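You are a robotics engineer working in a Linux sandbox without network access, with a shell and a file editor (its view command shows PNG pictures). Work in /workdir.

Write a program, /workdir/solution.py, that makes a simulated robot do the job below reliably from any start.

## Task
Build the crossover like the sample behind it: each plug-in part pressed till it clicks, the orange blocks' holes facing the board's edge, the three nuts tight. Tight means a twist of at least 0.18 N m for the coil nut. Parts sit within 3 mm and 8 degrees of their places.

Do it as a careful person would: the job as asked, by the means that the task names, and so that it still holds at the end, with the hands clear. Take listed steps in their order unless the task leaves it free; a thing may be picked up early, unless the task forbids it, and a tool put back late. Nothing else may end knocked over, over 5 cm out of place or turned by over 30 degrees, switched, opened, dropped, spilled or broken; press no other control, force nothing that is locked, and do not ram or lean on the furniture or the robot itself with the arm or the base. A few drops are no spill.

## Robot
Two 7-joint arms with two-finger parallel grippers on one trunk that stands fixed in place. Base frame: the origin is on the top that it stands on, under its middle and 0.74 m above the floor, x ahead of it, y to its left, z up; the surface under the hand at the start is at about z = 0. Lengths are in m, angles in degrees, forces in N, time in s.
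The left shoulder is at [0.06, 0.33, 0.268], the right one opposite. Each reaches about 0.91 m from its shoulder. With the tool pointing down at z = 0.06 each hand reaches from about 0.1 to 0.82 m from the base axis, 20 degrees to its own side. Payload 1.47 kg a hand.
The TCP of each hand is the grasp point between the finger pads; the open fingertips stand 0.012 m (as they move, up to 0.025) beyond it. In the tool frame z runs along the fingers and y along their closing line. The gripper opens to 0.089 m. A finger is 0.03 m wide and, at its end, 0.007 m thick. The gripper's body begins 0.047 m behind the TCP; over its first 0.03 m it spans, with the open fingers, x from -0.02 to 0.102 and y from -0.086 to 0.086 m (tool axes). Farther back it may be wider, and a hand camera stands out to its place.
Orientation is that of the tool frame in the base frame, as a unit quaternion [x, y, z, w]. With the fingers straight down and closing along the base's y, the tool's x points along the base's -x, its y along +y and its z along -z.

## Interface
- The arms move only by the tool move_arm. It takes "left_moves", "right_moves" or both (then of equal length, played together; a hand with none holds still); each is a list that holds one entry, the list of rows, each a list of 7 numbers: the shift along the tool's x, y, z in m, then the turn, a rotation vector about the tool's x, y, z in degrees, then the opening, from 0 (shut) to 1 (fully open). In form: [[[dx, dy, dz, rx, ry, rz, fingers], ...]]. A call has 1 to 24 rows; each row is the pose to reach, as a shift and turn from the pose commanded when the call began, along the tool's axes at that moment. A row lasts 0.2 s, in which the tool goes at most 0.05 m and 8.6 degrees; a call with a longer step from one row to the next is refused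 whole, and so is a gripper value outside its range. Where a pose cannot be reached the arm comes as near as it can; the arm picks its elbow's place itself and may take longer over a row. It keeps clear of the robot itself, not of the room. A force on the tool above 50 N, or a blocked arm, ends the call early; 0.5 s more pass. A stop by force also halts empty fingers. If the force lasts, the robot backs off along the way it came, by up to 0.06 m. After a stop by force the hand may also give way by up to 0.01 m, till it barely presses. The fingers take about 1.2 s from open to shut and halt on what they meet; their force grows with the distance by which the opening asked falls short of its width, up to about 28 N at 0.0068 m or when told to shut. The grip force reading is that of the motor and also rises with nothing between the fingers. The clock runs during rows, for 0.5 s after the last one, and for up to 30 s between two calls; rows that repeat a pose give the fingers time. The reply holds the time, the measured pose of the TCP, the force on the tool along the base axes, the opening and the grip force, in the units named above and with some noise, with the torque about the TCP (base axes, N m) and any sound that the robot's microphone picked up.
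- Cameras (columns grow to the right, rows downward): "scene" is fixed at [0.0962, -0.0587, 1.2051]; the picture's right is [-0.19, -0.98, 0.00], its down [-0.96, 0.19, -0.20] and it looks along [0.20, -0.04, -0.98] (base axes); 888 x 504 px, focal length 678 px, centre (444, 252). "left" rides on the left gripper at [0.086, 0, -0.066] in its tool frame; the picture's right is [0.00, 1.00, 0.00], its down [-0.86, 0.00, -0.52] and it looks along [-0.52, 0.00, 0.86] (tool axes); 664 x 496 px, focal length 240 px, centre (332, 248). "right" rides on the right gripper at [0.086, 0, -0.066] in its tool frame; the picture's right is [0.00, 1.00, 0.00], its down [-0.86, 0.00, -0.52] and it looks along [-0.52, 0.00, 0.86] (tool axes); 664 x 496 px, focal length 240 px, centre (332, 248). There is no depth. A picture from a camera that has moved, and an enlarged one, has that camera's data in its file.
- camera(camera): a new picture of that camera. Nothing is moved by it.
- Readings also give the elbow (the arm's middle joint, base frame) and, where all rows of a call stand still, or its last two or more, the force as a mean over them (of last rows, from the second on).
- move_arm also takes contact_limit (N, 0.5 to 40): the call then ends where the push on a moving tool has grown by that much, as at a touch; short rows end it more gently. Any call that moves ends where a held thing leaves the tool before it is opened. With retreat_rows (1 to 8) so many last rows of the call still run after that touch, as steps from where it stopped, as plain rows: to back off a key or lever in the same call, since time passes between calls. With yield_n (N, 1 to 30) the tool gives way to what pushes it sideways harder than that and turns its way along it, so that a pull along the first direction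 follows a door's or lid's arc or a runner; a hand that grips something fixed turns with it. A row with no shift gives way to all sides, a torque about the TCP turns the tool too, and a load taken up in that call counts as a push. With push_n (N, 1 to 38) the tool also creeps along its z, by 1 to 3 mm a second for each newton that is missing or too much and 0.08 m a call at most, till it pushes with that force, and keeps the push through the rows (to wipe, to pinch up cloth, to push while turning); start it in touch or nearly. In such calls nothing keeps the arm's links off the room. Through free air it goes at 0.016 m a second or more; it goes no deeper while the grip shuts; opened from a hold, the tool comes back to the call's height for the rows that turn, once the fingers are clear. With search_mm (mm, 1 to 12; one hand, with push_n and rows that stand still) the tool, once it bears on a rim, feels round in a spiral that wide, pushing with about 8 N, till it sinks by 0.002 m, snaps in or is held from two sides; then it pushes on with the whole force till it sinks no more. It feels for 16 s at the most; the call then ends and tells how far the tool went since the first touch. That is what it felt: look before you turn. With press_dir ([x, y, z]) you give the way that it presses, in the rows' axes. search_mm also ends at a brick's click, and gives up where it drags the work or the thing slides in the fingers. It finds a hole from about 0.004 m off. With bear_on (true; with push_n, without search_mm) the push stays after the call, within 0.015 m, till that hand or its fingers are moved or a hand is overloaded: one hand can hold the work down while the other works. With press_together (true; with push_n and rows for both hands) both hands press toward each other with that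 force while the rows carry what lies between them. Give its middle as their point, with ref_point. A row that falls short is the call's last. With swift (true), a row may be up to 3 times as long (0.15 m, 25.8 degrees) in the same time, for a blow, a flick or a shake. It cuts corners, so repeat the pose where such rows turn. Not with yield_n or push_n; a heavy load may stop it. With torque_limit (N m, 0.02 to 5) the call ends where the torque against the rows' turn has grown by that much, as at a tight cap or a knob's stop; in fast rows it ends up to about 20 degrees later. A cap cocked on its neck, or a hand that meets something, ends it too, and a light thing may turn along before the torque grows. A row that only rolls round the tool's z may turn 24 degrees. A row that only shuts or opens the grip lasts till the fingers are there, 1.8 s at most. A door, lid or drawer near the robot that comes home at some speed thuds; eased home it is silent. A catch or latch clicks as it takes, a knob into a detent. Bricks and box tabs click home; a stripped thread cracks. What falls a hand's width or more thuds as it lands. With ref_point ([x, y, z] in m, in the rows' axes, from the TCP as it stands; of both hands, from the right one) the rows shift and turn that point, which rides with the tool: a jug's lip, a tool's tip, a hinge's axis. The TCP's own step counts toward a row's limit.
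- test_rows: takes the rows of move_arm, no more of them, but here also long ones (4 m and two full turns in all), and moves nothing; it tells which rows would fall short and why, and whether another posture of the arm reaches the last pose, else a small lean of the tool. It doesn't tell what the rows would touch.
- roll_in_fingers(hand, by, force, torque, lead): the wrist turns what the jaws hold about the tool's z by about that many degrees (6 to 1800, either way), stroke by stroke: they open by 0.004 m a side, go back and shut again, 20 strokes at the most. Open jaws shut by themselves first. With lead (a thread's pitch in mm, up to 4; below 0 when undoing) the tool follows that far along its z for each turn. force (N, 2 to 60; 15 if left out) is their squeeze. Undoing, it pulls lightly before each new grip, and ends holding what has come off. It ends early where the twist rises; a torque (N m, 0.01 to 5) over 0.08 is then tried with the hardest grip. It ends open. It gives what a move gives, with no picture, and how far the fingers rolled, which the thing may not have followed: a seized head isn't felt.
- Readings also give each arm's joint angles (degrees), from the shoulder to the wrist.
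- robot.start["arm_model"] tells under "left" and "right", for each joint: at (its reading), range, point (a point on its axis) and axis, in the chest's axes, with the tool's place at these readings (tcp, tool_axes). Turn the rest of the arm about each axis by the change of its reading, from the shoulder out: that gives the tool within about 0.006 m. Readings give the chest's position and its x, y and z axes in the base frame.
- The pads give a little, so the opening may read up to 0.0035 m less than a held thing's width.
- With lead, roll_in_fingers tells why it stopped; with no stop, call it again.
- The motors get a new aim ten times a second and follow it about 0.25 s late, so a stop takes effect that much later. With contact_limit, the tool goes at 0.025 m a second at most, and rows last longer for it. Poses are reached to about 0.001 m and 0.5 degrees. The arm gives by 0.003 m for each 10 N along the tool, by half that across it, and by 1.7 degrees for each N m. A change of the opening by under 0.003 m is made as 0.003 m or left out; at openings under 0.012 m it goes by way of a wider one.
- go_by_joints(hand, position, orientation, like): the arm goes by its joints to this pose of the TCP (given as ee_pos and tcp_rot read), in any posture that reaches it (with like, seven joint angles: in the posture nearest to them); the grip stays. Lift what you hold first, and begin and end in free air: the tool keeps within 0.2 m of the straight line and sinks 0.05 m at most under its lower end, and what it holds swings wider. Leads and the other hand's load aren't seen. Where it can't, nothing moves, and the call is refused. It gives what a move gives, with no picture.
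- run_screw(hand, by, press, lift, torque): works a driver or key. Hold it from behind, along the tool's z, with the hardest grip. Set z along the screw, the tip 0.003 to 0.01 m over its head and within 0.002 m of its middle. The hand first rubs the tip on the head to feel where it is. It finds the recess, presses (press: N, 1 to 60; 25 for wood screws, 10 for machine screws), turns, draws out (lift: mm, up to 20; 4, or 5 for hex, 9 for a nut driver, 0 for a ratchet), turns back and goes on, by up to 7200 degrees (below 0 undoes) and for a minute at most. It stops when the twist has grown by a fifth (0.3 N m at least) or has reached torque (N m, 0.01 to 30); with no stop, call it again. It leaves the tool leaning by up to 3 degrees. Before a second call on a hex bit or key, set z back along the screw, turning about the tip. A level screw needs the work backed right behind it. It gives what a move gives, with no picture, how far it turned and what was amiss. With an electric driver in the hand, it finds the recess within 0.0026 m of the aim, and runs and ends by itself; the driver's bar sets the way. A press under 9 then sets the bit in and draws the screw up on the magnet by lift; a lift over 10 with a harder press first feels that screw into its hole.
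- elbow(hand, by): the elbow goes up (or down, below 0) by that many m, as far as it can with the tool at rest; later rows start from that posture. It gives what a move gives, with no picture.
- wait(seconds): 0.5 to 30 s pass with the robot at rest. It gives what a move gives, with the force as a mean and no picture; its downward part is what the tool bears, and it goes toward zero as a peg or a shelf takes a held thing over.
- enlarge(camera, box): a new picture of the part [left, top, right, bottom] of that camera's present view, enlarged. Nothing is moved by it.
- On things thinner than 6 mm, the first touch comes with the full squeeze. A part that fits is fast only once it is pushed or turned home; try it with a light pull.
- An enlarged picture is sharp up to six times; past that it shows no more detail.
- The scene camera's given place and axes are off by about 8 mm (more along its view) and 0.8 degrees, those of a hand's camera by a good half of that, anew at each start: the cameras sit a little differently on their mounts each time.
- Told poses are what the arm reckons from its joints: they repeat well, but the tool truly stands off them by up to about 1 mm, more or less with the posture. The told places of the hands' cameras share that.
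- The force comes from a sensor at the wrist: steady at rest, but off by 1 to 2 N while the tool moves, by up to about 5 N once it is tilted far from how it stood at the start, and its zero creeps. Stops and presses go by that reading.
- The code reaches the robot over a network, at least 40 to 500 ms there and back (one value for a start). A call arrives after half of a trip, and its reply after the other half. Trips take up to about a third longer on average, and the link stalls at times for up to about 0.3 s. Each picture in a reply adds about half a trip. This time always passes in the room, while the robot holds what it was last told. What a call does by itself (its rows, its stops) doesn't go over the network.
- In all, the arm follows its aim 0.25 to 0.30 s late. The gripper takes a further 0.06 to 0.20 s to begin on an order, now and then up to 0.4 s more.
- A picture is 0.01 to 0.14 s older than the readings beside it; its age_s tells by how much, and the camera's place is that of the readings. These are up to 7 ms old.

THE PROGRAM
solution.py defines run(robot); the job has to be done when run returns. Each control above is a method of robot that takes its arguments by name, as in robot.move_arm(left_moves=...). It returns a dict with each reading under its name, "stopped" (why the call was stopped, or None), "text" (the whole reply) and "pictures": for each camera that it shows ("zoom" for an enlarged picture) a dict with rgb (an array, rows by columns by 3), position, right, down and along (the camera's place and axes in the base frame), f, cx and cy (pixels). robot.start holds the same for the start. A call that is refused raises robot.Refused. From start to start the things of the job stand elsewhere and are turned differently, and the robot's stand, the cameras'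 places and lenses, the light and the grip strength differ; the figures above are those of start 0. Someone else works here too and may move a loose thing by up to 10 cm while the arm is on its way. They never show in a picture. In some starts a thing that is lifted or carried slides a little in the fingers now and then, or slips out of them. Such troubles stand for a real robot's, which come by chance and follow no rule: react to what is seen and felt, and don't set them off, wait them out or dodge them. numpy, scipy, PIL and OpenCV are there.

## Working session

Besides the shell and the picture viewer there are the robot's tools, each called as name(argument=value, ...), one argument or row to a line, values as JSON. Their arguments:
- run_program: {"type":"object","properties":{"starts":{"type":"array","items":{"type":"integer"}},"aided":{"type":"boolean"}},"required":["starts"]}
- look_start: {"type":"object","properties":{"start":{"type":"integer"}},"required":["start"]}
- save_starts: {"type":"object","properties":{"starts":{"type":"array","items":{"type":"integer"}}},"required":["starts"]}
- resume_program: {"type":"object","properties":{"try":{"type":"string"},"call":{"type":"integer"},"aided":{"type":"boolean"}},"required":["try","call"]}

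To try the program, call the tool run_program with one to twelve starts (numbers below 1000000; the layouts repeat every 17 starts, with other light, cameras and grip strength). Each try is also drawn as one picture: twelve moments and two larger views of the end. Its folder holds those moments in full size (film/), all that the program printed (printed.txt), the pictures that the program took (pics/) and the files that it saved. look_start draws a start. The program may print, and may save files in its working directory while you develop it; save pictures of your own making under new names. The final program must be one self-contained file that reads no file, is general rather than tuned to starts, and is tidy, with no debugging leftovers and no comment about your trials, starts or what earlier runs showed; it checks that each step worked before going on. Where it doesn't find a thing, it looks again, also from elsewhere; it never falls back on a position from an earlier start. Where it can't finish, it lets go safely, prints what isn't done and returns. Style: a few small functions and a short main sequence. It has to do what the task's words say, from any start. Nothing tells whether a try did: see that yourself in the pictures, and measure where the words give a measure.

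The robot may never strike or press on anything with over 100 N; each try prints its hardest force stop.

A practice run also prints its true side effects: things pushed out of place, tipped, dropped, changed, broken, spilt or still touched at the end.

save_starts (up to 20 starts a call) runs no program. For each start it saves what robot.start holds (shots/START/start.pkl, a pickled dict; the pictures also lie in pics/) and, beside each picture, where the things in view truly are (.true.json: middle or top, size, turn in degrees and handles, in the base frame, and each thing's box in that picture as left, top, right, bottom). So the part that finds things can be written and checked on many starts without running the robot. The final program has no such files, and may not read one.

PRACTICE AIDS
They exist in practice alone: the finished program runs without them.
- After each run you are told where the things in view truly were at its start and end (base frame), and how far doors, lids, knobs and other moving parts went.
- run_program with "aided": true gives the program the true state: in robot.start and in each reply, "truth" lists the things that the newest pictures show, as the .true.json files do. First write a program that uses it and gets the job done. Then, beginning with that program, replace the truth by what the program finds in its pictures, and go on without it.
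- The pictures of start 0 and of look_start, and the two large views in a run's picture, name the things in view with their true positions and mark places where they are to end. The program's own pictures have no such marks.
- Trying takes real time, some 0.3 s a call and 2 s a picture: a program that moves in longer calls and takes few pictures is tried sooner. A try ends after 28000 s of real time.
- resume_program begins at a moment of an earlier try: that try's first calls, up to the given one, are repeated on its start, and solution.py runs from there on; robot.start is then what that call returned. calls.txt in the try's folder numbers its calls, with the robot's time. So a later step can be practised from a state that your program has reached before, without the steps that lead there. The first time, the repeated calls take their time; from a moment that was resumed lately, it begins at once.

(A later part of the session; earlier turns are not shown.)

run_program(
  starts=[12,14,18,19,20,21,22,23,24,25,26,27],
  aided=true,
)

```text
start 12: the program ran to its end; ended at 334 s after 202 calls; force stops 0; side effects: none; picture: runs/027_start12/film.png
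truly, at the start (base frame, m): crossover board middle [0.264, 0.021, 0.026], turned -86.0 degrees; large coil middle [0.188, 0.406, 0.016], turned -76.0 degrees; medium coil middle [0.615, 0.226, 0.014], turned -176.0 degrees; small coil middle [0.369, 0.271, 0.011], turned 74.0 degrees; coil nut middle [0.306, 0.298, 0.009], turned -125.0 degrees; coil nut middle [0.465, 0.226, 0.009], turned -75.0 degrees; coil nut middle [0.426, 0.39, 0.009], turned -34.0 degrees; round capacitor middle [0.193, -0.211, 0.013], turned 44.0 degrees; round capacitor middle [0.279, -0.449, 0.013], turned -53.0 degrees; film capacitor middle [0.416, -0.174, 0.009], turned -159.0 degrees; film capacitor middle [0.062, -0.248, 0.007], turned -31.0 degrees; power resistor middle [0.377, -0.339, 0.006], turned -139.0 degrees; power resistor middle [0.22, 0.221, 0.006], turned 149.0 degrees; terminal block middle [0.342, -0.169, 0.008], turned 119.0 degrees; terminal block middle [0.32, -0.223, 0.011], turned -120.0 degrees; terminal block middle [0.269, -0.337, 0.008], turned -50.0 degrees
truly, at the end (base frame, m): crossover board middle [0.264, 0.021, 0.026], turned -86.0 degrees; large coil middle [0.188, 0.406, 0.016], turned -76.0 degrees; medium coil middle [0.615, 0.226, 0.014], turned -176.0 degrees; small coil middle [0.369, 0.271, 0.011], turned 74.0 degrees; coil nut middle [0.306, 0.298, 0.009], turned -125.0 degrees; coil nut middle [0.465, 0.226, 0.009], turned -75.0 degrees; coil nut middle [0.426, 0.39, 0.009], turned -34.0 degrees; round capacitor middle [0.193, -0.211, 0.013], turned 44.0 degrees; round capacitor middle [0.279, -0.449, 0.013], turned -53.0 degrees; film capacitor middle [0.416, -0.174, 0.009], turned -159.0 degrees; film capacitor middle [0.256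, -0.025, 0.022], turned -86.0 degrees; power resistor middle [0.377, -0.339, 0.006], turned -139.0 degrees; power resistor middle [0.22, 0.221, 0.006], turned 149.0 degrees; terminal block middle [0.342, -0.169, 0.008], turned 119.0 degrees; terminal block middle [0.32, -0.223, 0.011], turned -120.0 degrees; terminal block middle [0.269, -0.337, 0.008], turned -50.0 degrees

start 14: the program ran to its end; ended at 139 s after 89 calls; force stops 0; side effects: none; picture: runs/027_start14/film.png
truly, at the start (base frame, m): crossover board middle [0.247, -0.051, 0.026], turned -89.0 degrees; large coil middle [0.395, 0.363, 0.016], turned -160.0 degrees; medium coil middle [0.157, 0.161, 0.014], turned 45.0 degrees; small coil middle [0.411, 0.053, 0.011], turned 54.0 degrees; coil nut middle [0.378, 0.134, 0.009], turned -158.0 degrees; coil nut middle [0.36, 0.215, 0.009], turned -70.0 degrees; coil nut middle [0.444, 0.167, 0.009], turned -83.0 degrees; round capacitor middle [0.403, -0.109, 0.013], turned -16.0 degrees; round capacitor middle [0.196, -0.34, 0.013], turned 102.0 degrees; film capacitor middle [0.302, -0.519, 0.009], turned -30.0 degrees; film capacitor middle [0.324, -0.434, 0.007], turned 32.0 degrees; power resistor middle [0.077, -0.259, 0.006], turned 7.0 degrees; power resistor middle [0.068, -0.08, 0.006], turned -140.0 degrees; terminal block middle [0.107, -0.143, 0.008], turned 148.0 degrees; terminal block middle [0.242, -0.343, 0.011], turned -94.0 degrees; terminal block middle [0.322, -0.297, 0.011], turned -33.0 degrees
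truly, at the end (base frame, m): crossover board middle [0.247, -0.051, 0.026], turned -89.0 degrees; large coil middle [0.395, 0.363, 0.016], turned -160.0 degrees; medium coil middle [0.157, 0.161, 0.014], turned 45.0 degrees; small coil middle [0.411, 0.053, 0.011], turned 54.0 degrees; coil nut middle [0.378, 0.134, 0.009], turned -158.0 degrees; coil nut middle [0.36, 0.215, 0.009], turned -70.0 degrees; coil nut middle [0.444, 0.167, 0.009], turned -83.0 degrees; round capacitor middle [0.403, -0.109, 0.013], turned -16.0 degrees; round capacitor middle [0.196, -0.34, 0.013], turned 102.0 degrees; film capacitor middle [0.302, -0.519, 0.009], turned -30.0 degrees; film capacitor middle [0.324, -0.434, 0.007], turned 32.0 degrees; power resistor middle [0.077, -0.259, 0.006], turned 7.0 degrees; power resistor middle [0.068, -0.08, 0.006], turned -140.0 degrees; terminal block middle [0.107, -0.143, 0.008], turned 148.0 degrees; terminal block middle [0.242, -0.343, 0.011], turned -94.0 degrees; terminal block middle [0.322, -0.297, 0.011], turned -33.0 degrees
Stopped: found no free way for the arm
Not done: the power resistor

start 18: the program ran to its end; ended at 250 s after 167 calls; force stops 0; side effects: none; picture: runs/027_start18/film.png
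truly, at the start (base frame, m): crossover board middle [0.3, -0.1, 0.026], turned -90.0 degrees; large coil middle [0.136, 0.165, 0.016], turned -169.0 degrees; medium coil middle [0.461, -0.064, 0.014], turned -72.0 degrees; small coil middle [0.141, -0.031, 0.011], turned 171.0 degrees; coil nut middle [0.472, 0.046, 0.009], turned 90.0 degrees; coil nut middle [0.304, 0.097, 0.009], turned -6.0 degrees; coil nut middle [0.349, 0.107, 0.009], turned -78.0 degrees; round capacitor middle [0.298, -0.514, 0.013], turned -31.0 degrees; round capacitor middle [0.334, -0.299, 0.013], turned -10.0 degrees; film capacitor middle [0.218, -0.431, 0.009], turned 170.0 degrees; film capacitor middle [0.145, -0.105, 0.007], turned 14.0 degrees; power resistor middle [0.144, -0.449, 0.006], turned -141.0 degrees; power resistor middle [0.494, 0.148, 0.006], turned -172.0 degrees; terminal block middle [0.226, -0.306, 0.011], turned -102.0 degrees; terminal block middle [0.434, -0.338, 0.011], turned -103.0 degrees; terminal block middle [0.271, -0.452, 0.008], turned -76.0 degrees
truly, at the end (base frame, m): crossover board middle [0.3, -0.1, 0.026], turned -90.0 degrees; large coil middle [0.136, 0.165, 0.016], turned -169.0 degrees; medium coil middle [0.461, -0.064, 0.014], turned -72.0 degrees; small coil middle [0.141, -0.031, 0.011], turned 171.0 degrees; coil nut middle [0.472, 0.046, 0.009], turned 90.0 degrees; coil nut middle [0.304, 0.097, 0.009], turned -6.0 degrees; coil nut middle [0.349, 0.107, 0.009], turned -78.0 degrees; round capacitor middle [0.298, -0.514, 0.013], turned -31.0 degrees; round capacitor middle [0.334, -0.299, 0.013], turned -10.0 degrees; film capacitor middle [0.218, -0.431, 0.009], turned 170.0 degrees; film capacitor middle [0.145,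 -0.105, 0.007], turned 14.0 degrees; power resistor middle [0.144, -0.449, 0.006], turned -141.0 degrees; power resistor middle [0.494, 0.148, 0.006], turned -172.0 degrees; terminal block middle [0.226, -0.306, 0.011], turned -102.0 degrees; terminal block middle [0.434, -0.338, 0.011], turned -103.0 degrees; terminal block middle [0.271, -0.452, 0.008], turned -76.0 degrees
Not done: the terminal block

start 19: the program ran to its end; ended at 489 s after 292 calls; force stops 0; side effects: none; picture: runs/027_start19/film.png
truly, at the start (base frame, m): crossover board middle [0.3, -0.2, 0.026], turned -90.0 degrees; large coil middle [0.324, 0.221, 0.016], turned 96.0 degrees; medium coil middle [0.285, 0.05, 0.014], turned 26.0 degrees; small coil middle [0.601, 0.125, 0.011], turned 54.0 degrees; coil nut middle [0.352, -0.002, 0.009], turned -114.0 degrees; coil nut middle [0.406, -0.001, 0.009], turned -15.0 degrees; coil nut middle [0.418, 0.072, 0.009], turned -176.0 degrees; round capacitor middle [0.104, -0.506, 0.013], turned -50.0 degrees; round capacitor middle [0.158, -0.168, 0.013], turned -137.0 degrees; film capacitor middle [0.492, -0.529, 0.009], turned 43.0 degrees; film capacitor middle [0.52, -0.421, 0.007], turned -166.0 degrees; power resistor middle [0.425, -0.456, 0.006], turned -132.0 degrees; power resistor middle [0.153, 0.043, 0.006], turned 146.0 degrees; terminal block middle [0.243, -0.47, 0.008], turned -144.0 degrees; terminal block middle [0.358, -0.409, 0.008], turned -28.0 degrees; terminal block middle [0.272, -0.55, 0.011], turned -42.0 degrees
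truly, at the end (base frame, m): crossover board middle [0.3, -0.2, 0.026], turned -90.0 degrees; large coil middle [0.324, 0.221, 0.016], turned 96.0 degrees; medium coil middle [0.285, 0.05, 0.014], turned 26.0 degrees; small coil middle [0.601, 0.125, 0.011], turned 54.0 degrees; coil nut middle [0.352, -0.002, 0.009], turned -114.0 degrees; coil nut middle [0.406, -0.001, 0.009], turned -15.0 degrees; coil nut middle [0.418, 0.072, 0.009], turned -176.0 degrees; round capacitor middle [-0.019, -0.597, 0.013], turned 36.0 degrees; round capacitor middle [0.038, -0.583, 0.013], turned 36.0 degrees; film capacitor middle [0.492, -0.529, 0.009], turned 43.0 degrees; film capacitor middle [0.52, -0.421, 0.007], turned -166.0 degrees; power resistor middle [0.425, -0.456, 0.006], turned -132.0 degrees; power resistor middle [0.153, 0.043, 0.006], turned 146.0 degrees; terminal block middle [0.243, -0.47, 0.008], turned -144.0 degrees; terminal block middle [0.358, -0.409, 0.008], turned -28.0 degrees; terminal block middle [0.272, -0.55, 0.011], turned -42.0 degrees
Not done: the round capacitor

start 20: the program ran to its end; ended at 401 s after 231 calls; force stops 0; side effects: none; picture: runs/027_start20/film.png
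truly, at the start (base frame, m): crossover board middle [0.266, 0.026, 0.026], turned -84.0 degrees; large coil middle [0.228, 0.37, 0.016], turned 76.0 degrees; medium coil middle [0.047, 0.2, 0.014], turned 34.0 degrees; small coil middle [0.548, 0.19, 0.011], turned 64.0 degrees; coil nut middle [0.444, 0.186, 0.009], turned -53.0 degrees; coil nut middle [0.488, 0.269, 0.009], turned -128.0 degrees; coil nut middle [0.36, 0.358, 0.009], turned -122.0 degrees; round capacitor middle [0.39, -0.265, 0.013], turned -104.0 degrees; round capacitor middle [0.098, -0.073, 0.013], turned -109.0 degrees; film capacitor middle [0.28, -0.265, 0.009], turned 125.0 degrees; film capacitor middle [0.432, -0.203, 0.007], turned 167.0 degrees; power resistor middle [0.23, -0.421, 0.006], turned 100.0 degrees; power resistor middle [0.353, 0.484, 0.006], turned -103.0 degrees; terminal block middle [0.452, -0.289, 0.011], turned -95.0 degrees; terminal block middle [0.34, -0.29, 0.011], turned -74.0 degrees; level link middle [0.465, -0.446, 0.007], turned 94.0 degrees
truly, at the end (base frame, m): crossover board middle [0.266, 0.026, 0.026], turned -84.0 degrees; large coil middle [0.228, 0.37, 0.016], turned 76.0 degrees; medium coil middle [0.047, 0.2, 0.014], turned 34.0 degrees; small coil middle [0.548, 0.19, 0.011], turned 64.0 degrees; coil nut middle [0.444, 0.186, 0.009], turned -53.0 degrees; coil nut middle [0.488, 0.269, 0.009], turned -128.0 degrees; coil nut middle [0.36, 0.358, 0.009], turned -122.0 degrees; round capacitor middle [0.39, -0.265, 0.013], turned -104.0 degrees; round capacitor middle [0.098, -0.073, 0.013], turned -109.0 degrees; film capacitor middle [0.28, -0.265, 0.009], turned 125.0 degrees; film capacitor middle [0.432, -0.203, 0.007], turned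 167.0 degrees; power resistor middle [0.229, -0.19, 0.006], turned -84.0 degrees; power resistor middle [0.353, 0.484, 0.006], turned -103.0 degrees; terminal block middle [0.143, -0.177, 0.011], turned -93.0 degrees; terminal block middle [0.452, -0.289, 0.011], turned -95.0 degrees; terminal block middle [0.34, -0.29, 0.011], turned -74.0 degrees
Not done: the power resistor

start 21: the program ran to its end; ended at 704 s after 424 calls; force stops 0; side effects: none; picture: runs/027_start21/film.png
truly, at the start (base frame, m): crossover board middle [0.273, -0.123, 0.026], turned -92.0 degrees; large coil middle [0.175, 0.216, 0.016], turned -42.0 degrees; medium coil middle [0.391, 0.361, 0.014], turned -5.0 degrees; small coil middle [0.222, 0.132, 0.011], turned 97.0 degrees; coil nut middle [0.35, 0.155, 0.009], turned -71.0 degrees; coil nut middle [0.417, 0.073, 0.009], turned -116.0 degrees; coil nut middle [0.373, 0.203, 0.009], turned 89.0 degrees; round capacitor middle [0.428, -0.078, 0.013], turned -44.0 degrees; round capacitor middle [0.409, -0.218, 0.013], turned -73.0 degrees; film capacitor middle [0.46, -0.15, 0.009], turned 84.0 degrees; film capacitor middle [0.32, -0.587, 0.007], turned -169.0 degrees; power resistor middle [0.142, -0.389, 0.006], turned -78.0 degrees; power resistor middle [0.428, 0.004, 0.006], turned -120.0 degrees; terminal block middle [0.208, -0.323, 0.011], turned -66.0 degrees; terminal block middle [0.295, -0.374, 0.008], turned -150.0 degrees; terminal block middle [0.191, -0.367, 0.008], turned 81.0 degrees
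truly, at the end (base frame, m): crossover board middle [0.273, -0.123, 0.026], turned -92.0 degrees; large coil middle [0.175, 0.216, 0.016], turned -42.0 degrees; medium coil middle [0.391, 0.361, 0.014], turned -5.0 degrees; small coil middle [0.222, 0.132, 0.011], turned 97.0 degrees; coil nut middle [0.35, 0.155, 0.009], turned -71.0 degrees; coil nut middle [0.417, 0.073, 0.009], turned -116.0 degrees; coil nut middle [0.373, 0.203, 0.009], turned 89.0 degrees; round capacitor middle [0.45, -0.052, 0.013], turned 50.0 degrees; round capacitor middle [0.409, -0.218, 0.013], turned -73.0 degrees; film capacitor middle [0.46, -0.15, 0.009], turned 84.0 degrees; film capacitor middle [0.32, -0.587, 0.007], turned -169.0 degrees; power resistor middle [0.142, -0.389, 0.006], turned -78.0 degrees; power resistor middle [0.428, 0.004, 0.006], turned -120.0 degrees; terminal block middle [0.208, -0.323, 0.011], turned -66.0 degrees; terminal block middle [0.295, -0.374, 0.008], turned -150.0 degrees; terminal block middle [0.191, -0.367, 0.008], turned 81.0 degrees

start 22: the program ran to its end; ended at 416 s after 248 calls; force stops 0; side effects: none; picture: runs/027_start22/film.png
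truly, at the start (base frame, m): crossover board middle [0.3, 0.3, 0.026], turned -90.0 degrees; large coil middle [0.61, 0.549, 0.016], turned 138.0 degrees; medium coil middle [0.324, 0.694, 0.014], turned 98.0 degrees; small coil middle [0.134, 0.52, 0.011], turned 130.0 degrees; coil nut middle [0.325, 0.498, 0.009], turned 120.0 degrees; coil nut middle [0.448, 0.545, 0.009], turned -58.0 degrees; coil nut middle [0.436, 0.759, 0.009], turned 164.0 degrees; round capacitor middle [0.37, -0.104, 0.013], turned 151.0 degrees; round capacitor middle [0.128, 0.233, 0.013], turned -74.0 degrees; film capacitor middle [0.519, -0.005, 0.009], turned 177.0 degrees; film capacitor middle [0.329, 0.1, 0.007], turned 5.0 degrees; power resistor middle [0.424, 0.017, 0.006], turned -162.0 degrees; power resistor middle [0.396, 0.627, 0.006], turned -132.0 degrees; terminal block middle [0.169, 0.076, 0.011], turned -103.0 degrees; terminal block middle [0.313, -0.011, 0.011], turned -103.0 degrees; terminal block middle [0.161, 0.002, 0.011], turned -103.0 degrees
truly, at the end (base frame, m): crossover board middle [0.3, 0.3, 0.026], turned -90.0 degrees; large coil middle [0.61, 0.549, 0.016], turned 138.0 degrees; medium coil middle [0.324, 0.694, 0.014], turned 98.0 degrees; small coil middle [0.461, 0.258, 0.019], turned -45.0 degrees; coil nut middle [0.325, 0.498, 0.009], turned 120.0 degrees; coil nut middle [0.448, 0.545, 0.009], turned -58.0 degrees; coil nut middle [0.436, 0.759, 0.009], turned 164.0 degrees; round capacitor middle [0.37, -0.104, 0.013], turned 151.0 degrees; round capacitor middle [0.128, 0.233, 0.013], turned -74.0 degrees; film capacitor middle [0.519, -0.005, 0.009], turned 177.0 degrees; film capacitor middle [0.329, 0.1, 0.007], turned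 5.0 degrees; power resistor middle [0.424, 0.017, 0.006], turned -162.0 degrees; power resistor middle [0.396, 0.627, 0.006], turned -132.0 degrees; terminal block middle [0.169, 0.076, 0.011], turned -103.0 degrees; terminal block middle [0.313, -0.011, 0.011], turned -103.0 degrees; terminal block middle [0.161, 0.002, 0.011], turned -103.0 degrees
Not done: the small coil

start 23: the program ran to its end; ended at 360 s after 227 calls; force stops 0; side effects: none; picture: runs/027_start23/film.png
truly, at the start (base frame, m): crossover board middle [0.263, -0.093, 0.026], turned -170.0 degrees; large coil middle [0.603, 0.138, 0.016], turned 66.0 degrees; medium coil middle [0.332, 0.183, 0.014], turned 165.0 degrees; small coil middle [0.077, 0.206, 0.011], turned 13.0 degrees; coil nut middle [0.328, 0.093, 0.009], turned 51.0 degrees; coil nut middle [0.5, 0.146, 0.009], turned -129.0 degrees; coil nut middle [0.348, 0.271, 0.009], turned -86.0 degrees; round capacitor middle [0.372, -0.251, 0.013], turned 100.0 degrees; round capacitor middle [0.233, -0.253, 0.013], turned -15.0 degrees; film capacitor middle [0.44, -0.302, 0.009], turned -1.0 degrees; film capacitor middle [0.506, -0.384, 0.007], turned 64.0 degrees; power resistor middle [0.372, -0.539, 0.006], turned 15.0 degrees; power resistor middle [0.229, 0.143, 0.006], turned 172.0 degrees; terminal block middle [0.307, -0.262, 0.011], turned -122.0 degrees; terminal block middle [0.406, -0.393, 0.011], turned -114.0 degrees; terminal block middle [0.347, -0.349, 0.008], turned 142.0 degrees
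truly, at the end (base frame, m): crossover board middle [0.263, -0.093, 0.026], turned -170.0 degrees; large coil middle [0.603, 0.138, 0.016], turned 66.0 degrees; medium coil middle [0.332, 0.183, 0.014], turned 165.0 degrees; small coil middle [0.077, 0.206, 0.011], turned 13.0 degrees; coil nut middle [0.328, 0.093, 0.009], turned 51.0 degrees; coil nut middle [0.5, 0.146, 0.009], turned -129.0 degrees; coil nut middle [0.348, 0.271, 0.009], turned -86.0 degrees; round capacitor middle [0.372, -0.251, 0.013], turned 100.0 degrees; round capacitor middle [0.233, -0.253, 0.013], turned -15.0 degrees; film capacitor middle [0.287, -0.075, 0.031], turned -175.0 degrees; film capacitor middle [0.506, -0.384, 0.007], turned 64.0 degrees; power resistor middle [0.372, -0.539, 0.006], turned 15.0 degrees; power resistor middle [0.229, 0.143, 0.006], turned 172.0 degrees; terminal block middle [0.307, -0.262, 0.011], turned -122.0 degrees; terminal block middle [0.406, -0.393, 0.011], turned -114.0 degrees; terminal block middle [0.347, -0.349, 0.008], turned 142.0 degrees
Not done: the yellow film capacitor

start 24: the program ran to its end; ended at 473 s after 256 calls; force stops 0; side effects: none; picture: runs/027_start24/film.png
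truly, at the start (base frame, m): crossover board middle [0.293, 0.099, 0.026], turned -91.0 degrees; large coil middle [0.365, 0.546, 0.016], turned 112.0 degrees; small coil middle [0.289, 0.349, 0.011], turned -66.0 degrees; coil nut middle [0.357, 0.338, 0.009], turned 84.0 degrees; coil nut middle [0.409, 0.301, 0.009], turned -126.0 degrees; coil nut middle [0.339, 0.421, 0.009], turned -111.0 degrees; round capacitor middle [0.538, -0.11, 0.013], turned -131.0 degrees; round capacitor middle [0.122, -0.192, 0.013], turned -64.0 degrees; film capacitor middle [0.384, -0.151, 0.009], turned 6.0 degrees; film capacitor middle [0.252, -0.315, 0.007], turned 131.0 degrees; power resistor middle [0.578, -0.249, 0.006], turned 91.0 degrees; power resistor middle [0.477, 0.252, 0.006], turned -146.0 degrees; terminal block middle [0.355, -0.102, 0.008], turned 124.0 degrees; terminal block middle [0.302, -0.084, 0.011], turned -116.0 degrees; terminal block middle [0.195, -0.198, 0.011], turned -85.0 degrees; level link middle [0.422, -0.213, 0.007], turned -96.0 degrees
truly, at the end (base frame, m): crossover board middle [0.293, 0.099, 0.026], turned -91.0 degrees; large coil middle [0.365, 0.546, 0.016], turned 112.0 degrees; medium coil middle [0.11, 0.446, 0.014], turned -58.0 degrees; small coil middle [0.289, 0.349, 0.011], turned -66.0 degrees; coil nut middle [0.357, 0.338, 0.009], turned 84.0 degrees; coil nut middle [0.409, 0.301, 0.009], turned -126.0 degrees; coil nut middle [0.339, 0.421, 0.009], turned -111.0 degrees; round capacitor middle [0.538, -0.11, 0.013], turned -131.0 degrees; round capacitor middle [0.122, -0.192, 0.013], turned -64.0 degrees; film capacitor middle [0.384, -0.151, 0.009], turned 6.0 degrees; film capacitor middle [0.28, 0.055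, 0.022], turned 89.0 degrees; power resistor middle [0.578, -0.249, 0.006], turned 91.0 degrees; power resistor middle [0.477, 0.252, 0.006], turned -146.0 degrees; terminal block middle [0.355, -0.102, 0.008], turned 124.0 degrees; terminal block middle [0.302, -0.084, 0.011], turned -116.0 degrees; terminal block middle [0.195, -0.198, 0.011], turned -85.0 degrees

start 25: the program ran to its end; ended at 603 s after 248 calls; force stops 0; side effects: none; picture: runs/027_start25/film.png
truly, at the start (base frame, m): crossover board middle [0.281, -0.053, 0.026], turned -92.0 degrees; large coil middle [0.063, 0.114, 0.016], turned -144.0 degrees; medium coil middle [0.334, 0.225, 0.014], turned 14.0 degrees; small coil middle [0.272, 0.35, 0.011], turned 4.0 degrees; coil nut middle [0.435, -0.007, 0.009], turned 69.0 degrees; coil nut middle [0.413, 0.151, 0.009], turned -84.0 degrees; coil nut middle [0.456, 0.272, 0.009], turned 91.0 degrees; round capacitor middle [0.165, -0.447, 0.013], turned -81.0 degrees; round capacitor middle [0.264, -0.559, 0.013], turned -99.0 degrees; film capacitor middle [0.477, -0.212, 0.009], turned -159.0 degrees; film capacitor middle [0.215, -0.52, 0.007], turned 14.0 degrees; power resistor middle [0.178, -0.283, 0.006], turned -17.0 degrees; power resistor middle [0.417, -0.081, 0.006], turned 108.0 degrees; terminal block middle [0.259, -0.273, 0.008], turned -27.0 degrees; terminal block middle [0.383, -0.312, 0.011], turned -142.0 degrees; terminal block middle [0.277, -0.46, 0.011], turned -88.0 degrees
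truly, at the end (base frame, m): crossover board middle [0.282, -0.053, 0.026], turned -92.0 degrees; large coil middle [0.342, 0.047, 0.026], turned 129.0 degrees; medium coil middle [0.334, 0.225, 0.014], turned 14.0 degrees; small coil middle [0.272, 0.35, 0.011], turned 4.0 degrees; coil nut middle [0.341, 0.046, 0.05], turned 49.0 degrees; coil nut middle [0.413, 0.151, 0.009], turned -84.0 degrees; coil nut middle [0.456, 0.272, 0.009], turned 91.0 degrees; round capacitor middle [0.165, -0.447, 0.013], turned -81.0 degrees; round capacitor middle [0.264, -0.559, 0.013], turned -99.0 degrees; film capacitor middle [0.477, -0.212, 0.009], turned -159.0 degrees; film capacitor middle [0.215, -0.52, 0.007], turned 14.0 degrees; power resistor middle [0.178, -0.283, 0.006], turned -17.0 degrees; power resistor middle [0.417, -0.081, 0.006], turned 108.0 degrees; terminal block middle [0.259, -0.273, 0.008], turned -27.0 degrees; terminal block middle [0.383, -0.312, 0.011], turned -142.0 degrees; terminal block middle [0.277, -0.46, 0.011], turned -88.0 degrees

start 26: the program ran to its end; ended at 272 s after 185 calls; force stops 0; side effects: none; picture: runs/027_start26/film.png
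truly, at the start (base frame, m): crossover board middle [0.3, -0.1, 0.026], turned -90.0 degrees; large coil middle [0.136, -0.107, 0.016], turned 165.0 degrees; medium coil middle [0.397, 0.337, 0.014], turned -66.0 degrees; small coil middle [0.159, 0.214, 0.011], turned 161.0 degrees; coil nut middle [0.339, 0.139, 0.009], turned -18.0 degrees; coil nut middle [0.291, 0.102, 0.009], turned 73.0 degrees; coil nut middle [0.46, 0.088, 0.009], turned 10.0 degrees; round capacitor middle [0.428, -0.507, 0.013], turned 157.0 degrees; round capacitor middle [0.448, -0.078, 0.013], turned -24.0 degrees; film capacitor middle [0.411, -0.316, 0.009], turned 123.0 degrees; film capacitor middle [0.359, -0.531, 0.007], turned -57.0 degrees; power resistor middle [0.411, -0.424, 0.006], turned -58.0 degrees; power resistor middle [0.188, 0.101, 0.006], turned -156.0 degrees; terminal block middle [0.256, -0.323, 0.011], turned -110.0 degrees; terminal block middle [0.358, -0.341, 0.011], turned -102.0 degrees; terminal block middle [0.274, -0.47, 0.008], turned -69.0 degrees
truly, at the end (base frame, m): crossover board middle [0.3, -0.1, 0.026], turned -90.0 degrees; large coil middle [0.355, 0.001, 0.026], turned 117.0 degrees; medium coil middle [0.397, 0.337, 0.014], turned -66.0 degrees; small coil middle [0.159, 0.214, 0.011], turned 161.0 degrees; coil nut middle [0.339, 0.139, 0.009], turned -18.0 degrees; coil nut middle [0.291, 0.102, 0.009], turned 73.0 degrees; coil nut middle [0.46, 0.088, 0.009], turned 10.0 degrees; round capacitor middle [0.428, -0.507, 0.013], turned 157.0 degrees; round capacitor middle [0.448, -0.078, 0.013], turned -24.0 degrees; film capacitor middle [0.411, -0.316, 0.009], turned 123.0 degrees; film capacitor middle [0.359, -0.531,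 0.007], turned -57.0 degrees; power resistor middle [0.411, -0.424, 0.006], turned -58.0 degrees; power resistor middle [0.188, 0.101, 0.006], turned -156.0 degrees; terminal block middle [0.256, -0.323, 0.011], turned -110.0 degrees; terminal block middle [0.358, -0.341, 0.011], turned -102.0 degrees; terminal block middle [0.274, -0.47, 0.008], turned -69.0 degrees

start 27: the program ran to its end; ended at 277 s after 164 calls; force stops 0; side effects: none; picture: runs/027_start27/film.png
truly, at the start (base frame, m): crossover board middle [0.308, 0.036, 0.026], turned 97.0 degrees; large coil middle [0.189, 0.39, 0.016], turned -83.0 degrees; medium coil middle [0.09, 0.189, 0.014], turned 151.0 degrees; small coil middle [0.494, 0.458, 0.011], turned -163.0 degrees; coil nut middle [0.316, 0.281, 0.009], turned -7.0 degrees; coil nut middle [0.318, 0.356, 0.009], turned -122.0 degrees; coil nut middle [0.422, 0.302, 0.009], turned 41.0 degrees; round capacitor middle [0.574, -0.265, 0.013], turned -96.0 degrees; round capacitor middle [0.246, -0.237, 0.013], turned -85.0 degrees; film capacitor middle [0.129, -0.029, 0.009], turned 63.0 degrees; film capacitor middle [0.426, -0.357, 0.007], turned 23.0 degrees; power resistor middle [0.38, -0.285, 0.006], turned -33.0 degrees; power resistor middle [0.42, 0.361, 0.006], turned 5.0 degrees; terminal block middle [0.349, -0.159, 0.008], turned -58.0 degrees; terminal block middle [0.293, -0.341, 0.011], turned -32.0 degrees; sample crossover middle [0.579, -0.053, 0.082], turned -95.0 degrees
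truly, at the end (base frame, m): crossover board middle [0.308, 0.036, 0.026], turned 97.0 degrees; large coil middle [0.189, 0.39, 0.016], turned -83.0 degrees; medium coil middle [0.09, 0.189, 0.014], turned 151.0 degrees; small coil middle [0.494, 0.458, 0.011], turned -163.0 degrees; coil nut middle [0.316, 0.281, 0.009], turned -7.0 degrees; coil nut middle [0.318, 0.356, 0.009], turned -122.0 degrees; coil nut middle [0.422, 0.302, 0.009], turned 41.0 degrees; round capacitor middle [0.574, -0.265, 0.013], turned -96.0 degrees; round capacitor middle [0.246, -0.237, 0.013], turned -85.0 degrees; film capacitor middle [0.129, -0.029, 0.009], turned 63.0 degrees; film capacitor middle [0.426, -0.357, 0.007], turned 23.0 degrees; power resistor middle [0.38, -0.285, 0.006], turned -33.0 degrees; power resistor middle [0.42, 0.361, 0.006], turned 5.0 degrees; terminal block middle [0.365, -0.026, 0.021], turned 95.0 degrees; terminal block middle [0.349, -0.159, 0.008], turned -58.0 degrees; terminal block middle [0.293, -0.341, 0.011], turned -32.0 degrees
Not done: the terminal block
```

```bash
cd /workdir && for s in 12 14; do echo "#### $s"; grep -v "likely\|calibrate\|seat \[" runs/027_start$s/log.txt | cut -c1-230 | head -50; done
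```

```text
#### 12
[77 128s 108r] survey 16 coi(303,293) coi(429,392) coi(461,223) lar(188,407) lev(360,-215) med(615,229) pow(217,220) pow(376,-342) red(62,-249) rou(196,-207) rou(279,-450) sma(368,273) ter(269,-338) ter(316,-218) ter(338,-165) yel
[77 128s 108r] NEAR red film capacitor [  62.  -248.6]
[77 128s 108r] == fill red film capacitor [ 45. -12.] try 0
[82 135s 118r] inspected [  61.8 -248.3    7. ] x-30.7 top[-0.5 -0.9 -0. ] flips 1 [('film capa', array([ 0.2,  0.3, -0. ]), -31.0, 90)]
[82 135s 118r] plan none 0.0s
[82 135s 118r] TROUBLE found no way to bring the red film capacitor to its place
[82 135s 118r] == fill red film capacitor [ 45. -12.] try 1
[87 141s 124r] inspected [  61.6 -248.6    7. ] x-30.6 top[-0.5 -0.9 -0. ] flips 1 [('film capa', array([ 0.4,  0.6, -0. ]), -31.0, 90)]
[87 141s 124r] plan none 0.0s
[92 158s 136r]   PUSHED [  61.6 -248.6    7. ] [array([  -3.4, -211.1])]
[92 158s 136r] TROUBLE found no way to bring the red film capacitor to its place
[95 162s 141r] == fill red film capacitor [ 45. -12.] try 2
[112 183s 158r] inspected [  -0.9 -223.2    7. ] x-7.4 top[-0.1 -1.  -0. ] flips 1 [('film capa', array([-0.1,  1.2, -0. ]), -7.0, 90)]
[112 183s 159r] plan 0.5s right SHIFT tilt 30 w 27/43 to [420.  20.] q [-15.  80. 107. 166. -44.  96.  69.] [-32.  25.  69. 141.  -0.  10. 129.]
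[130 219s 183r] == fill red film capacitor [ 45. -12.] try 2
[138 228s 189r] inspected [420.4  19.1   7. ] x172.2 top[0.1 1.  0. ] flips 1 [('film capa', array([ 0.6,  0.9, -0. ]), 172.0, 90)]
[138 228s 190r] plan 0.3s right SHIFT tilt 0 w 27/43 to [420.  20.] q [ 37.  17.   7. 120.  -3.  44. 144.] [ 37.  16.   7. 120.  -3.  44. -36.]
[149 250s 204r] == fill red film capacitor [ 45. -12.] try 2
[154 255s 209r] inspected [420.6  19.5   7. ] x-7.9 top[-0.1 -1.  -0. ] flips 1 [('film capa', array([ 0.4,  0.5, -0. ]), -8.0, 90)]
[154 255s 210r] plan 0.2s right FLIP tilt 60 w 27/43 to [420.  20.] q [  32.   12.   -4.  141.  108.   48. -150.] [ 50.  39.   3.  84. -16.  85. -24.]
[172 285s 228r] == fill red film capacitor [ 45. -12.] try 2
[177 290s 233r] inspected [419.8  19.3  12.5] x-7.9 top[0. 0. 1.] flips 0 [('film capa', array([0.2, 0.7, 0.5]), -8.0, 0)]
[177 290s 233r] plan 0.2s right FIT tilt 0 w 27/43 to [255.2 -25.3] q [ 48.  16.  -4. 120.   2.  44. -39.] [ 61.  -9.  -4. 149.  -1.  40.  54.]
[185 301s 240r]   held [ 0.4 -0.3 21.1] d [ 0.4 -0.3 -0. ] yaw -0.1 score 0.70 w 26.7 [('film capa', array([0.9, 0.1, 0.7]), -9.0, 0)]
[191 309s 248r]   held [ 0.4 -0.  21. ] d [ 0.   0.2 -0.1] yaw 0.1 score 0.78 w 26.7 [('film capa', array([-0.3,  1. , -0.2]), -86.0, 0)]
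[196 316s 254r]    . move_arm right 8 [255.2 -24.6  48.1] F [-0.9, -0.3, 0.3] w26.7 j7 53 ['stopped in row 6 (right hand): touch']
[197 325s 261r]    . move_arm right SEARCH [255.3 -25.2  44.5] F [-0.4, 0.7, 1.3] w26.7 j7 51 ['the right tool went since the first touch: [0.0, -0.0007, -0.0037]', 'stopped in row 3 (right hand): it sank and bears again, or is he
[198 326s 263r]    . move_arm right 8 [255.4 -24.8  44.5] F [-0.7, -0.2, 1.3] w26.7 j7 53 ['stopped in row 3 (right hand): touch']
[198 326s 263r]   entered [0.2 0.3 1.2]
[199 329s 265r]    . move_arm right 22 [255.  -25.   43.2] F [-1.0, 0.2, -0.5] w26.7 j7 53 ['heard: snap', 'stopped in row 9 (right hand): touch']
[201 331s 266r]   FITTED red film capacitor True
[202 334s 267r] END []
#### 14
[64 98s 96r] survey 17 coi(360,210) coi(382,135) coi(441,164) lar(394,362) lev(81,-422) med(158,168) pow(303,-535) pow(71,-81) pow(93,-256) red(324,-435) rou(196,-340) rou(403,-112) sma(411,49) ter(108,-140) ter(242,-344) ter(321,
[64 98s 96r] NEAR power resistor [  93.1 -256.3]
[64 98s 96r] == fill power resistor [112.  10.] try 0
[69 106s 105r] inspected [  77.2 -260.2    6. ] x6.9 top[ 0.1 -1.   0. ] flips 1 [('power res', array([-0.2,  1.2, -0. ]), 7.0, 90)]
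[69 106s 105r] plan none 0.1s
[69 106s 105r] TROUBLE found no way to bring the power resistor to its place
[69 106s 105r] == fill power resistor [112.  10.] try 1
[74 111s 112r] inspected [  77.5 -260.5    6. ] x6.9 top[ 0.1 -1.   0. ] flips 1 [('power res', array([-0.5,  1.5, -0. ]), 7.0, 90)]
[74 111s 112r] plan none 0.0s
[78 122s 121r]    . move_arm right 8 [ 127.6 -260.3   24. ] F [-0.1, 0.6, 0.3] w0.0 j7 90 ['stopped in row 2 (right hand): touch']
[79 125s 123r]   PUSHED [  77.5 -260.5    6. ] [array([  12.5, -223. ])]
[79 125s 123r] TROUBLE found no way to bring the power resistor to its place
[89 139s 136r] == fill power resistor [112.  10.] try 2
[89 139s 136r] TROUBLE none
[89 139s 136r] == fill power resistor [112.  10.] try 3
[89 139s 136r] TROUBLE none
[89 139s 136r] == fill power resistor [112.  10.] try 4
[89 139s 136r] TROUBLE none
[89 139s 136r] == fill power resistor [112.  10.] try 5
[89 139s 136r] TROUBLE none
[89 139s 136r] == fill power resistor [112.  10.] try 6
[89 139s 136r] TROUBLE none
[89 139s 136r] == fill power resistor [112.  10.] try 7
[89 139s 136r] TROUBLE none
[89 139s 136r] == fill power resistor [112.  10.] try 8
[89 139s 136r] TROUBLE none
[89 139s 136r] == fill power resistor [112.  10.] try 9
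[89 139s 136r] TROUBLE none
[89 139s 136r] == fill power resistor [112.  10.] try 10
[89 139s 136r] TROUBLE none
[89 139s 136r] == fill power resistor [112.  10.] try 11
[89 139s 136r] TROUBLE none
[89 139s 138r] TROUBLE found no free way for the arm
[89 139s 138r] END [('power resistor', False, 12)]
```

```bash
cd /workdir && for s in 18 19 20 21 22 23 24 25 26 27; do echo "#### $s"; grep  "DROP\|FALLEN\|RESCUED\|TROUBLE\|FITTED\|SLIP\|REFUSED" runs/027_start$s/log.txt | sed 's/array//g' | cut -c1-170 | head -16; done
```

```text
#### 18
[76 121s 119r] TROUBLE none
[79 125s 125r]   FALLEN terminal block None []
[91 144s 141r] TROUBLE none
[94 148s 145r]   FALLEN terminal block None []
[106 164s 156r] TROUBLE none
[109 167s 159r]   FALLEN terminal block None []
[121 184s 171r] TROUBLE none
[124 187s 174r]   FALLEN terminal block None []
[136 203s 186r] TROUBLE none
[139 206s 190r]   FALLEN terminal block None []
[151 222s 202r] TROUBLE none
[154 229s 206r]   FALLEN terminal block None []
[166 246s 218r] TROUBLE none
#### 19
[113 199s 156r] DROP round capacitor [ 289.  -147.8  128. ]
[115 202s 158r] TROUBLE dropped on purpose
[124 212s 167r]   FALLEN round capacitor [ 339.1 -174.7   45.    24.8   76. ] [(([ 339., -175.,   22.]), 166.0, 90)]
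[133 232s 178r]   RESCUED [([ 460., -180.])]
[139 239s 184r]   FALLEN round capacitor None []
[210 357s 259r] DROP round capacitor [ 282.3 -147.7  128.6]
[212 360s 261r] TROUBLE dropped on purpose
[221 373s 268r]   FALLEN round capacitor [ 262.  -191.7   45.1   26.    18.4] [(([ 263., -192.,   26.]), -125.0, 101)]
[226 385s 275r] TROUBLE the round capacitor slipped out
[227 385s 275r] SLIP go_by_joints [(([ 193., -125.,  100.]), 15.7)] stopped (left hand): the held thing left the tool; the commanded pose is now the measured one
[234 395s 281r]   FALLEN round capacitor None []
[246 414s 293r] TROUBLE none
[249 418s 296r]   FALLEN round capacitor None []
[261 437s 308r] TROUBLE none
[264 442s 311r]   FALLEN round capacitor None []
[276 462s 323r] TROUBLE none
#### 20
[73 134s 114r] TROUBLE the power resistor is no longer there
[85 156s 135r] TROUBLE none
[88 160s 140r]   FALLEN power resistor None []
[131 236s 196r] DROP power resistor [257.4 -18.7 125.9]
[133 239s 197r] TROUBLE dropped on purpose
[142 252s 207r]   FALLEN power resistor [258.6 -26.5  16.9  50.7   6.7] [(([259., -27.,  25.]), -83.0, 0)]
[152 272s 220r]   RESCUED [([ 320., -180.])]
[158 280s 228r]   FALLEN power resistor None []
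[175 309s 248r] DROP power resistor [250.1 -22.4 125.5]
[177 312s 249r] TROUBLE dropped on purpose
[186 326s 261r]   FALLEN power resistor [240.6 -29.6  22.7  50.6   4.4] [(([239., -30.,  16.]), -83.0, 90)]
[195 345s 272r]   RESCUED [([ 320., -180.])]
[201 354s 278r]   FALLEN power resistor None []
[215 373s 291r] TROUBLE the power resistor has moved
[218 377s 294r] TROUBLE the power resistor is no longer there
[230 397s 306r] TROUBLE none
#### 21
[107 174s 149r] DROP level link [ 268.4 -129.5  132.7]
[109 177s 150r] TROUBLE dropped on purpose
[115 186s 158r]   FALLEN level link None []
[120 193s 164r] TROUBLE found no way to bring the level link to its place
[130 214s 177r] TROUBLE found no way to bring the level link to its place
[229 359s 272r] DROP level link [ 279.9 -171.6  132.8]
[231 362s 273r] TROUBLE dropped on purpose
[237 370s 279r]   FALLEN level link None []
[308 488s 351r] TROUBLE the level link does not click
[364 598s 428r] TROUBLE the level link does not click
[423 702s 493r]   FITTED level link True
#### 22
[116 202s 171r] DROP small coil [296.7 256.4 127.3]
[118 204s 173r] TROUBLE dropped on purpose
[127 214s 182r]   FALLEN small coil [296.  262.6  40.4  40.4  90. ] [(([296., 263.,  27.]), -71.0, 0)]
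[139 242s 199r]   RESCUED [([460., 260.])]
[145 250s 205r]   FALLEN small coil None []
[161 283s 228r] DROP small coil [304.7 270.3 123. ]
[163 286s 230r] TROUBLE dropped on purpose
[172 296s 238r]   FALLEN small coil [341.1 271.7  36.2  24.5  90. ] [(([342., 271.,  29.]), 91.0, 90)]
[181 317s 255r]   RESCUED [([460., 260.])]
[187 326s 260r]   FALLEN small coil None []
[199 344s 272r] TROUBLE none
[202 348s 275r]   FALLEN small coil None []
[205 352s 277r] TROUBLE the small coil is no longer there
[217 368s 288r] TROUBLE none
[220 372s 291r]   FALLEN small coil None []
[232 391s 302r] TROUBLE none
#### 23
[117 198s 168r] DROP yellow film capacitor [286.7 -76.  127.6]
[119 201s 169r] TROUBLE dropped on purpose
[125 208s 176r]   FALLEN yellow film capacitor None []
[146 240s 202r] TROUBLE found no way to bring the yellow film capacitor to its place
[166 268s 226r] TROUBLE found no way to bring the yellow film capacitor to its place
[186 299s 249r] TROUBLE found no way to bring the yellow film capacitor to its place
[206 330s 272r] TROUBLE found no way to bring the yellow film capacitor to its place
[221 350s 286r] TROUBLE found no way to bring the yellow film capacitor to its place
[226 355s 291r] TROUBLE found no way to bring the yellow film capacitor to its place
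#### 24
[111 208s 163r] DROP red film capacitor [272.5  87.1 127.8]
[113 211s 164r] TROUBLE dropped on purpose
[119 219s 171r]   FALLEN red film capacitor None []
[124 226s 177r] TROUBLE found no way to bring the red film capacitor to its place
[134 250s 191r] TROUBLE found no way to bring the red film capacitor to its place
[176 322s 240r] DROP red film capacitor [301.2  98.6 127.6]
[178 325s 242r] TROUBLE dropped on purpose
[187 341s 252r]   FALLEN red film capacitor [258.1  48.4  25.5  28.8  12.5] [(([260.,  47.,  20.]), -76.0, 75)]
[196 361s 262r]   RESCUED [([140.,  40.])]
[202 370s 268r]   FALLEN red film capacitor None []
[255 470s 330r]   FITTED red film capacitor True
#### 25
[102 198s 161r]   FITTED large coil True
[118 225s 179r] DROP coil nut [304.3 -13.8 155.7]
[120 228s 181r] TROUBLE dropped on purpose
[129 240s 190r]   FALLEN coil nut [304.7 -14.5  25.4  24.1   0. ] [(([305., -14.,  18.]), 80.0, 0)]
[138 262s 203r]   RESCUED [([440.,   0.])]
[144 269s 209r]   FALLEN coil nut None []
[160 305s 232r] DROP coil nut [297.2  -9.3 155.9]
[162 309s 234r] TROUBLE dropped on purpose
[171 322s 242r]   FALLEN coil nut [297.9  -9.3  25.4  24.1  90. ] [(([298.,  -9.,  18.]), 160.0, 0)]
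[181 354s 260r]   RESCUED [([440.,   0.])]
[187 361s 265r]   FALLEN coil nut None []
[247 600s 458r]   FITTED coil nut True
#### 26
[86 138s 128r] DROP large coil [327.8 -62.9 120.4]
[88 141s 129r] TROUBLE dropped on purpose
[97 151s 138r]   FALLEN large coil [329.4 -64.5  61.9  59.4  90. ] [(([329., -64.,  29.]), -172.0, 6)]
[107 173s 152r]   RESCUED [([460.,   0.])]
[113 180s 158r]   FALLEN large coil None []
[130 200s 175r] DROP large coil [297.9 -39.3 120.4]
[132 203s 176r] TROUBLE dropped on purpose
[141 214s 186r]   FALLEN large coil [291.6 -21.8  62.2  60.4  45. ] [(([292., -22.,  32.]), 41.0, 0)]
[151 233s 198r]   RESCUED [([140., -20.])]
[157 239s 203r]   FALLEN large coil None []
[184 270s 228r]   FITTED large coil True
#### 27
[86 154s 130r] DROP terminal block [353.9 -18.3 128.8]
[88 157s 132r] TROUBLE dropped on purpose
[97 169s 141r]   FALLEN terminal block [357.3 -18.6  20.5  22.1  60.9] [(([354., -18.,  21.]), 103.0, 0)]
[103 181s 148r] TROUBLE the fingers did not get the terminal block
[109 187s 153r]   FALLEN terminal block [359.6 -19.8  20.5  20.9  60.9] [(([357., -19.,  21.]), 101.0, 0)]
[115 198s 160r] TROUBLE the fingers did not get the terminal block
[121 205s 166r]   FALLEN terminal block [361.8 -22.5  21.1  20.9  53.1] [(([359., -21.,  21.]), 99.0, 0)]
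[127 216s 172r] TROUBLE the fingers did not get the terminal block
[139 235s 186r] TROUBLE none
[145 245s 193r]   FALLEN terminal block [363.8 -24.   21.2  22.7  48.8] [(([360., -22.,  21.]), 98.0, 0)]
[151 256s 198r] TROUBLE the fingers did not get the terminal block
[157 262s 204r]   FALLEN terminal block [366.5 -25.8  21.1  21.7  53.1] [(([363., -24.,  21.]), 97.0, 0)]
[163 274s 209r] TROUBLE the fingers did not get the terminal block
```

```bash
cd /workdir && grep survey runs/027_start18/log.txt | cut -c1-420; grep -v "likely\|calibrate\|seat \[" runs/027_start21/log.txt | sed 's/array//g' | cut -c1-200 | sed -n 8,50p; ls runs/027_start27/pics | tail -30 | tr '\n' ' '; ls runs/027_start22/pics | tail -30 | tr '\n' ' '
```

```text
[64 104s 103r] survey 19 coi(308,87) coi(352,97) coi(469,47) lar(136,166) lev(506,-300) med(461,-69) pow(142,-449) pow(494,149) pow(500,162) red(142,-104) red(144,-110) rou(297,-515) rou(336,-301) sma(143,-29) ter(225,-316) ter(229,-308) ter(271,-453) ter(433,-339) yel(217,-431) [42, 42, 42, 42, 42, 42] walls [670.  540.  715.1]
[107 174s 149r] DROP level link [ 268.4 -129.5  132.7]
[109 177s 150r] TROUBLE dropped on purpose
[115 186s 158r]   FALLEN level link None []
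[115 186s 158r] == fill level link [ 42. -68.] try 6
[120 193s 164r] inspected [  92.9 -252.7    6.5] x107.9 top[-1.  -0.3  0. ] flips 1 []
[120 193s 164r] plan none 0.0s
[120 193s 164r] TROUBLE found no way to bring the level link to its place
[120 193s 164r] == fill level link [ 42. -68.] try 7
[125 198s 169r] inspected [  93.1 -252.4    6.5] x108.0 top[-1.  -0.3  0. ] flips 1 []
[125 198s 169r] plan none 0.0s
[130 214s 177r]   PUSHED [  93.1 -252.4    6.5] [([  40.1, -199.4])]
[130 214s 177r] TROUBLE found no way to bring the level link to its place
[133 218s 181r] == fill level link [ 42. -68.] try 8
[143 232s 191r] inspected [  42.9 -209.1    6.5] x53.7 top[ 0.8 -0.6  0. ] flips 1 []
[143 232s 191r] plan 0.7s right SHIFT tilt 60 w 21/37 to [ 320. -480.] q [-27. 103.  84. 146. -42. 114. -96.] [ 63.  24. -60. 140. -27.  69. 144.]
[190 301s 237r] == fill level link [ 42. -68.] try 8
[197 309s 242r] inspected [ 320.2 -479.5    6.5] x53.6 top[ 0.8 -0.6  0. ] flips 1 []
[197 309s 243r] plan 0.5s right FLIP tilt 60 w 21/37 to [ 320. -480.] q [ 21.  65. -70. 100.  34. 118. 144.] [ 43. -12. -52. 150. -41.  62. -33.]
[215 340s 260r] == fill level link [ 42. -68.] try 8
[220 344s 264r] inspected [ 320.9 -479.5   10.5] x-35.6 top[0. 0. 1.] flips 0 []
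[220 344s 264r] plan 0.4s right FIT tilt 25 w 13/29 to [ 204.5 -163.8] q [  1.   0. -32. 137.   2.  67.   3.] [ 36. -22.  -2. 158.  15.  65.  27.]
[229 359s 272r] DROP level link [ 279.9 -171.6  132.8]
[231 362s 273r] TROUBLE dropped on purpose
[237 370s 279r]   FALLEN level link None []
[237 370s 279r] == fill level link [ 42. -68.] try 9
[242 377s 283r] inspected [ 428.  -127.7    6.5] x67.1 top[ 0.9 -0.4  0. ] flips 1 []
[242 377s 284r] plan 0.7s right SHIFT tilt 0 w 21/37 to [ 460. -320.] q [ 38.   3. -10. 138.   1.  39.  51.] [-31.  -0.  33. 142.   0.  38.  69.]
[250 392s 292r]    . go_by_joints right  [ 460.4 -320.2   94. ] F [-0.2, 0.2, -0.4] w20.9 j7 70 ['DEVIATES [-31.  -0.  33. 142.   0.  38.  69.] [ 64.   0. -64.   0.  -1.  -0.   1.]']
[251 396s 294r]    . move_arm right 5 [ 459.3 -319.5   29.5] F [0.0, -0.1, -0.3] w20.9 j7 62 ['stopped in row 3 (right hand): touch']
[253 399s 296r] == fill level link [ 42. -68.] try 9
[258 404s 299r] inspected [ 459.1 -319.8    6.5] x22.1 top[ 0.4 -0.9  0. ] flips 1 []
[258 404s 299r] plan 0.5s right FLIP tilt 60 w 21/37 to [ 460. -320.] q [ -40.   34.   19.  109.   30.   86. -147.] [  1.  23.  -7. 109.  11.  78.  12.]
[279 442s 320r] == fill level link [ 42. -68.] try 9
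[286 450s 325r] inspected [ 460.6 -319.6   10.5] x-112.5 top[0. 0. 1.] flips 0 []
[286 450s 325r] plan 0.4s right FIT tilt 25 w 21/37 to [ 204.5 -163.8] q [ -4.  16.   1. 117.   8.  71.  15.] [ 59. -20.   2. 156. -12.  66. -21.]
[298 468s 336r]   held [ 6.8  0.5 27.8] d [0.2 0.5 0.4] yaw -1.4 score 0.90 w 20.9 []
[303 476s 342r]    . move_arm right 8 [ 203.7 -158.    53.8] F [-0.8, 0.3, 0.6] w20.9 j7 -19 ['stopped in row 5 (right hand): touch']
[304 481s 346r]    . move_arm right SEARCH [ 204.3 -158.9   47.7] F [0.0, 0.8, 0.5] w20.9 j7 -18 ['the right tool went since the first touch: [0.0002, -0.0013, -0.0061]', 'stopped in row 3 (right hand
[305 482s 347r]   entered [ 0.   0.2 -0.4]
[306 484s 349r]    . move_arm right 22 [ 204.3 -158.6   47.5] F [-0.9, 0.0, 0.9] w20.9 j7 -18 ['stopped in row 7 (right hand): touch']
[307 487s 350r]    . move_arm right 25 [ 204.5 -158.4   47.5] F [-0.9, 0.0, 1.0] w20.9 j7 -18 ['stopped in row 8 (right hand): touch']
[308 488s 351r] TROUBLE the level link does not click
[312 496s 356r] == fill level link [ 42. -68.] try 10
113_left.json 113_left.png 117_left.json 117_left.png 120_left.json 120_left.png 131_left.json 131_left.png 134_left.json 134_left.png 144_left.json 144_left.png 148_left.json 148_left.png 158_left.json 158_left.png 161_left.json 161_left.png 165_left.json 165_left.png 168_left.json 168_left.png 171_left.json 171_left.png 175_left.json 175_left.png 185_left.json 185_left.png 188_left.json 188_left.png 242_right.json 242_right.png 246_right.json 246_right.png 249_right.json 249_right.png 252_right.json 252_right.png 255_right.json 255_right.png 259_right.json 259_right.png 262_right.json 262_right.png 265_right.json 265_right.png 268_right.json 268_right.png 272_right.json 272_right.png 275_right.json 275_right.png 278_right.json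 278_right.png 281_right.json 281_right.png 284_right.json 284_right.png 288_right.json 288_right.png 
```

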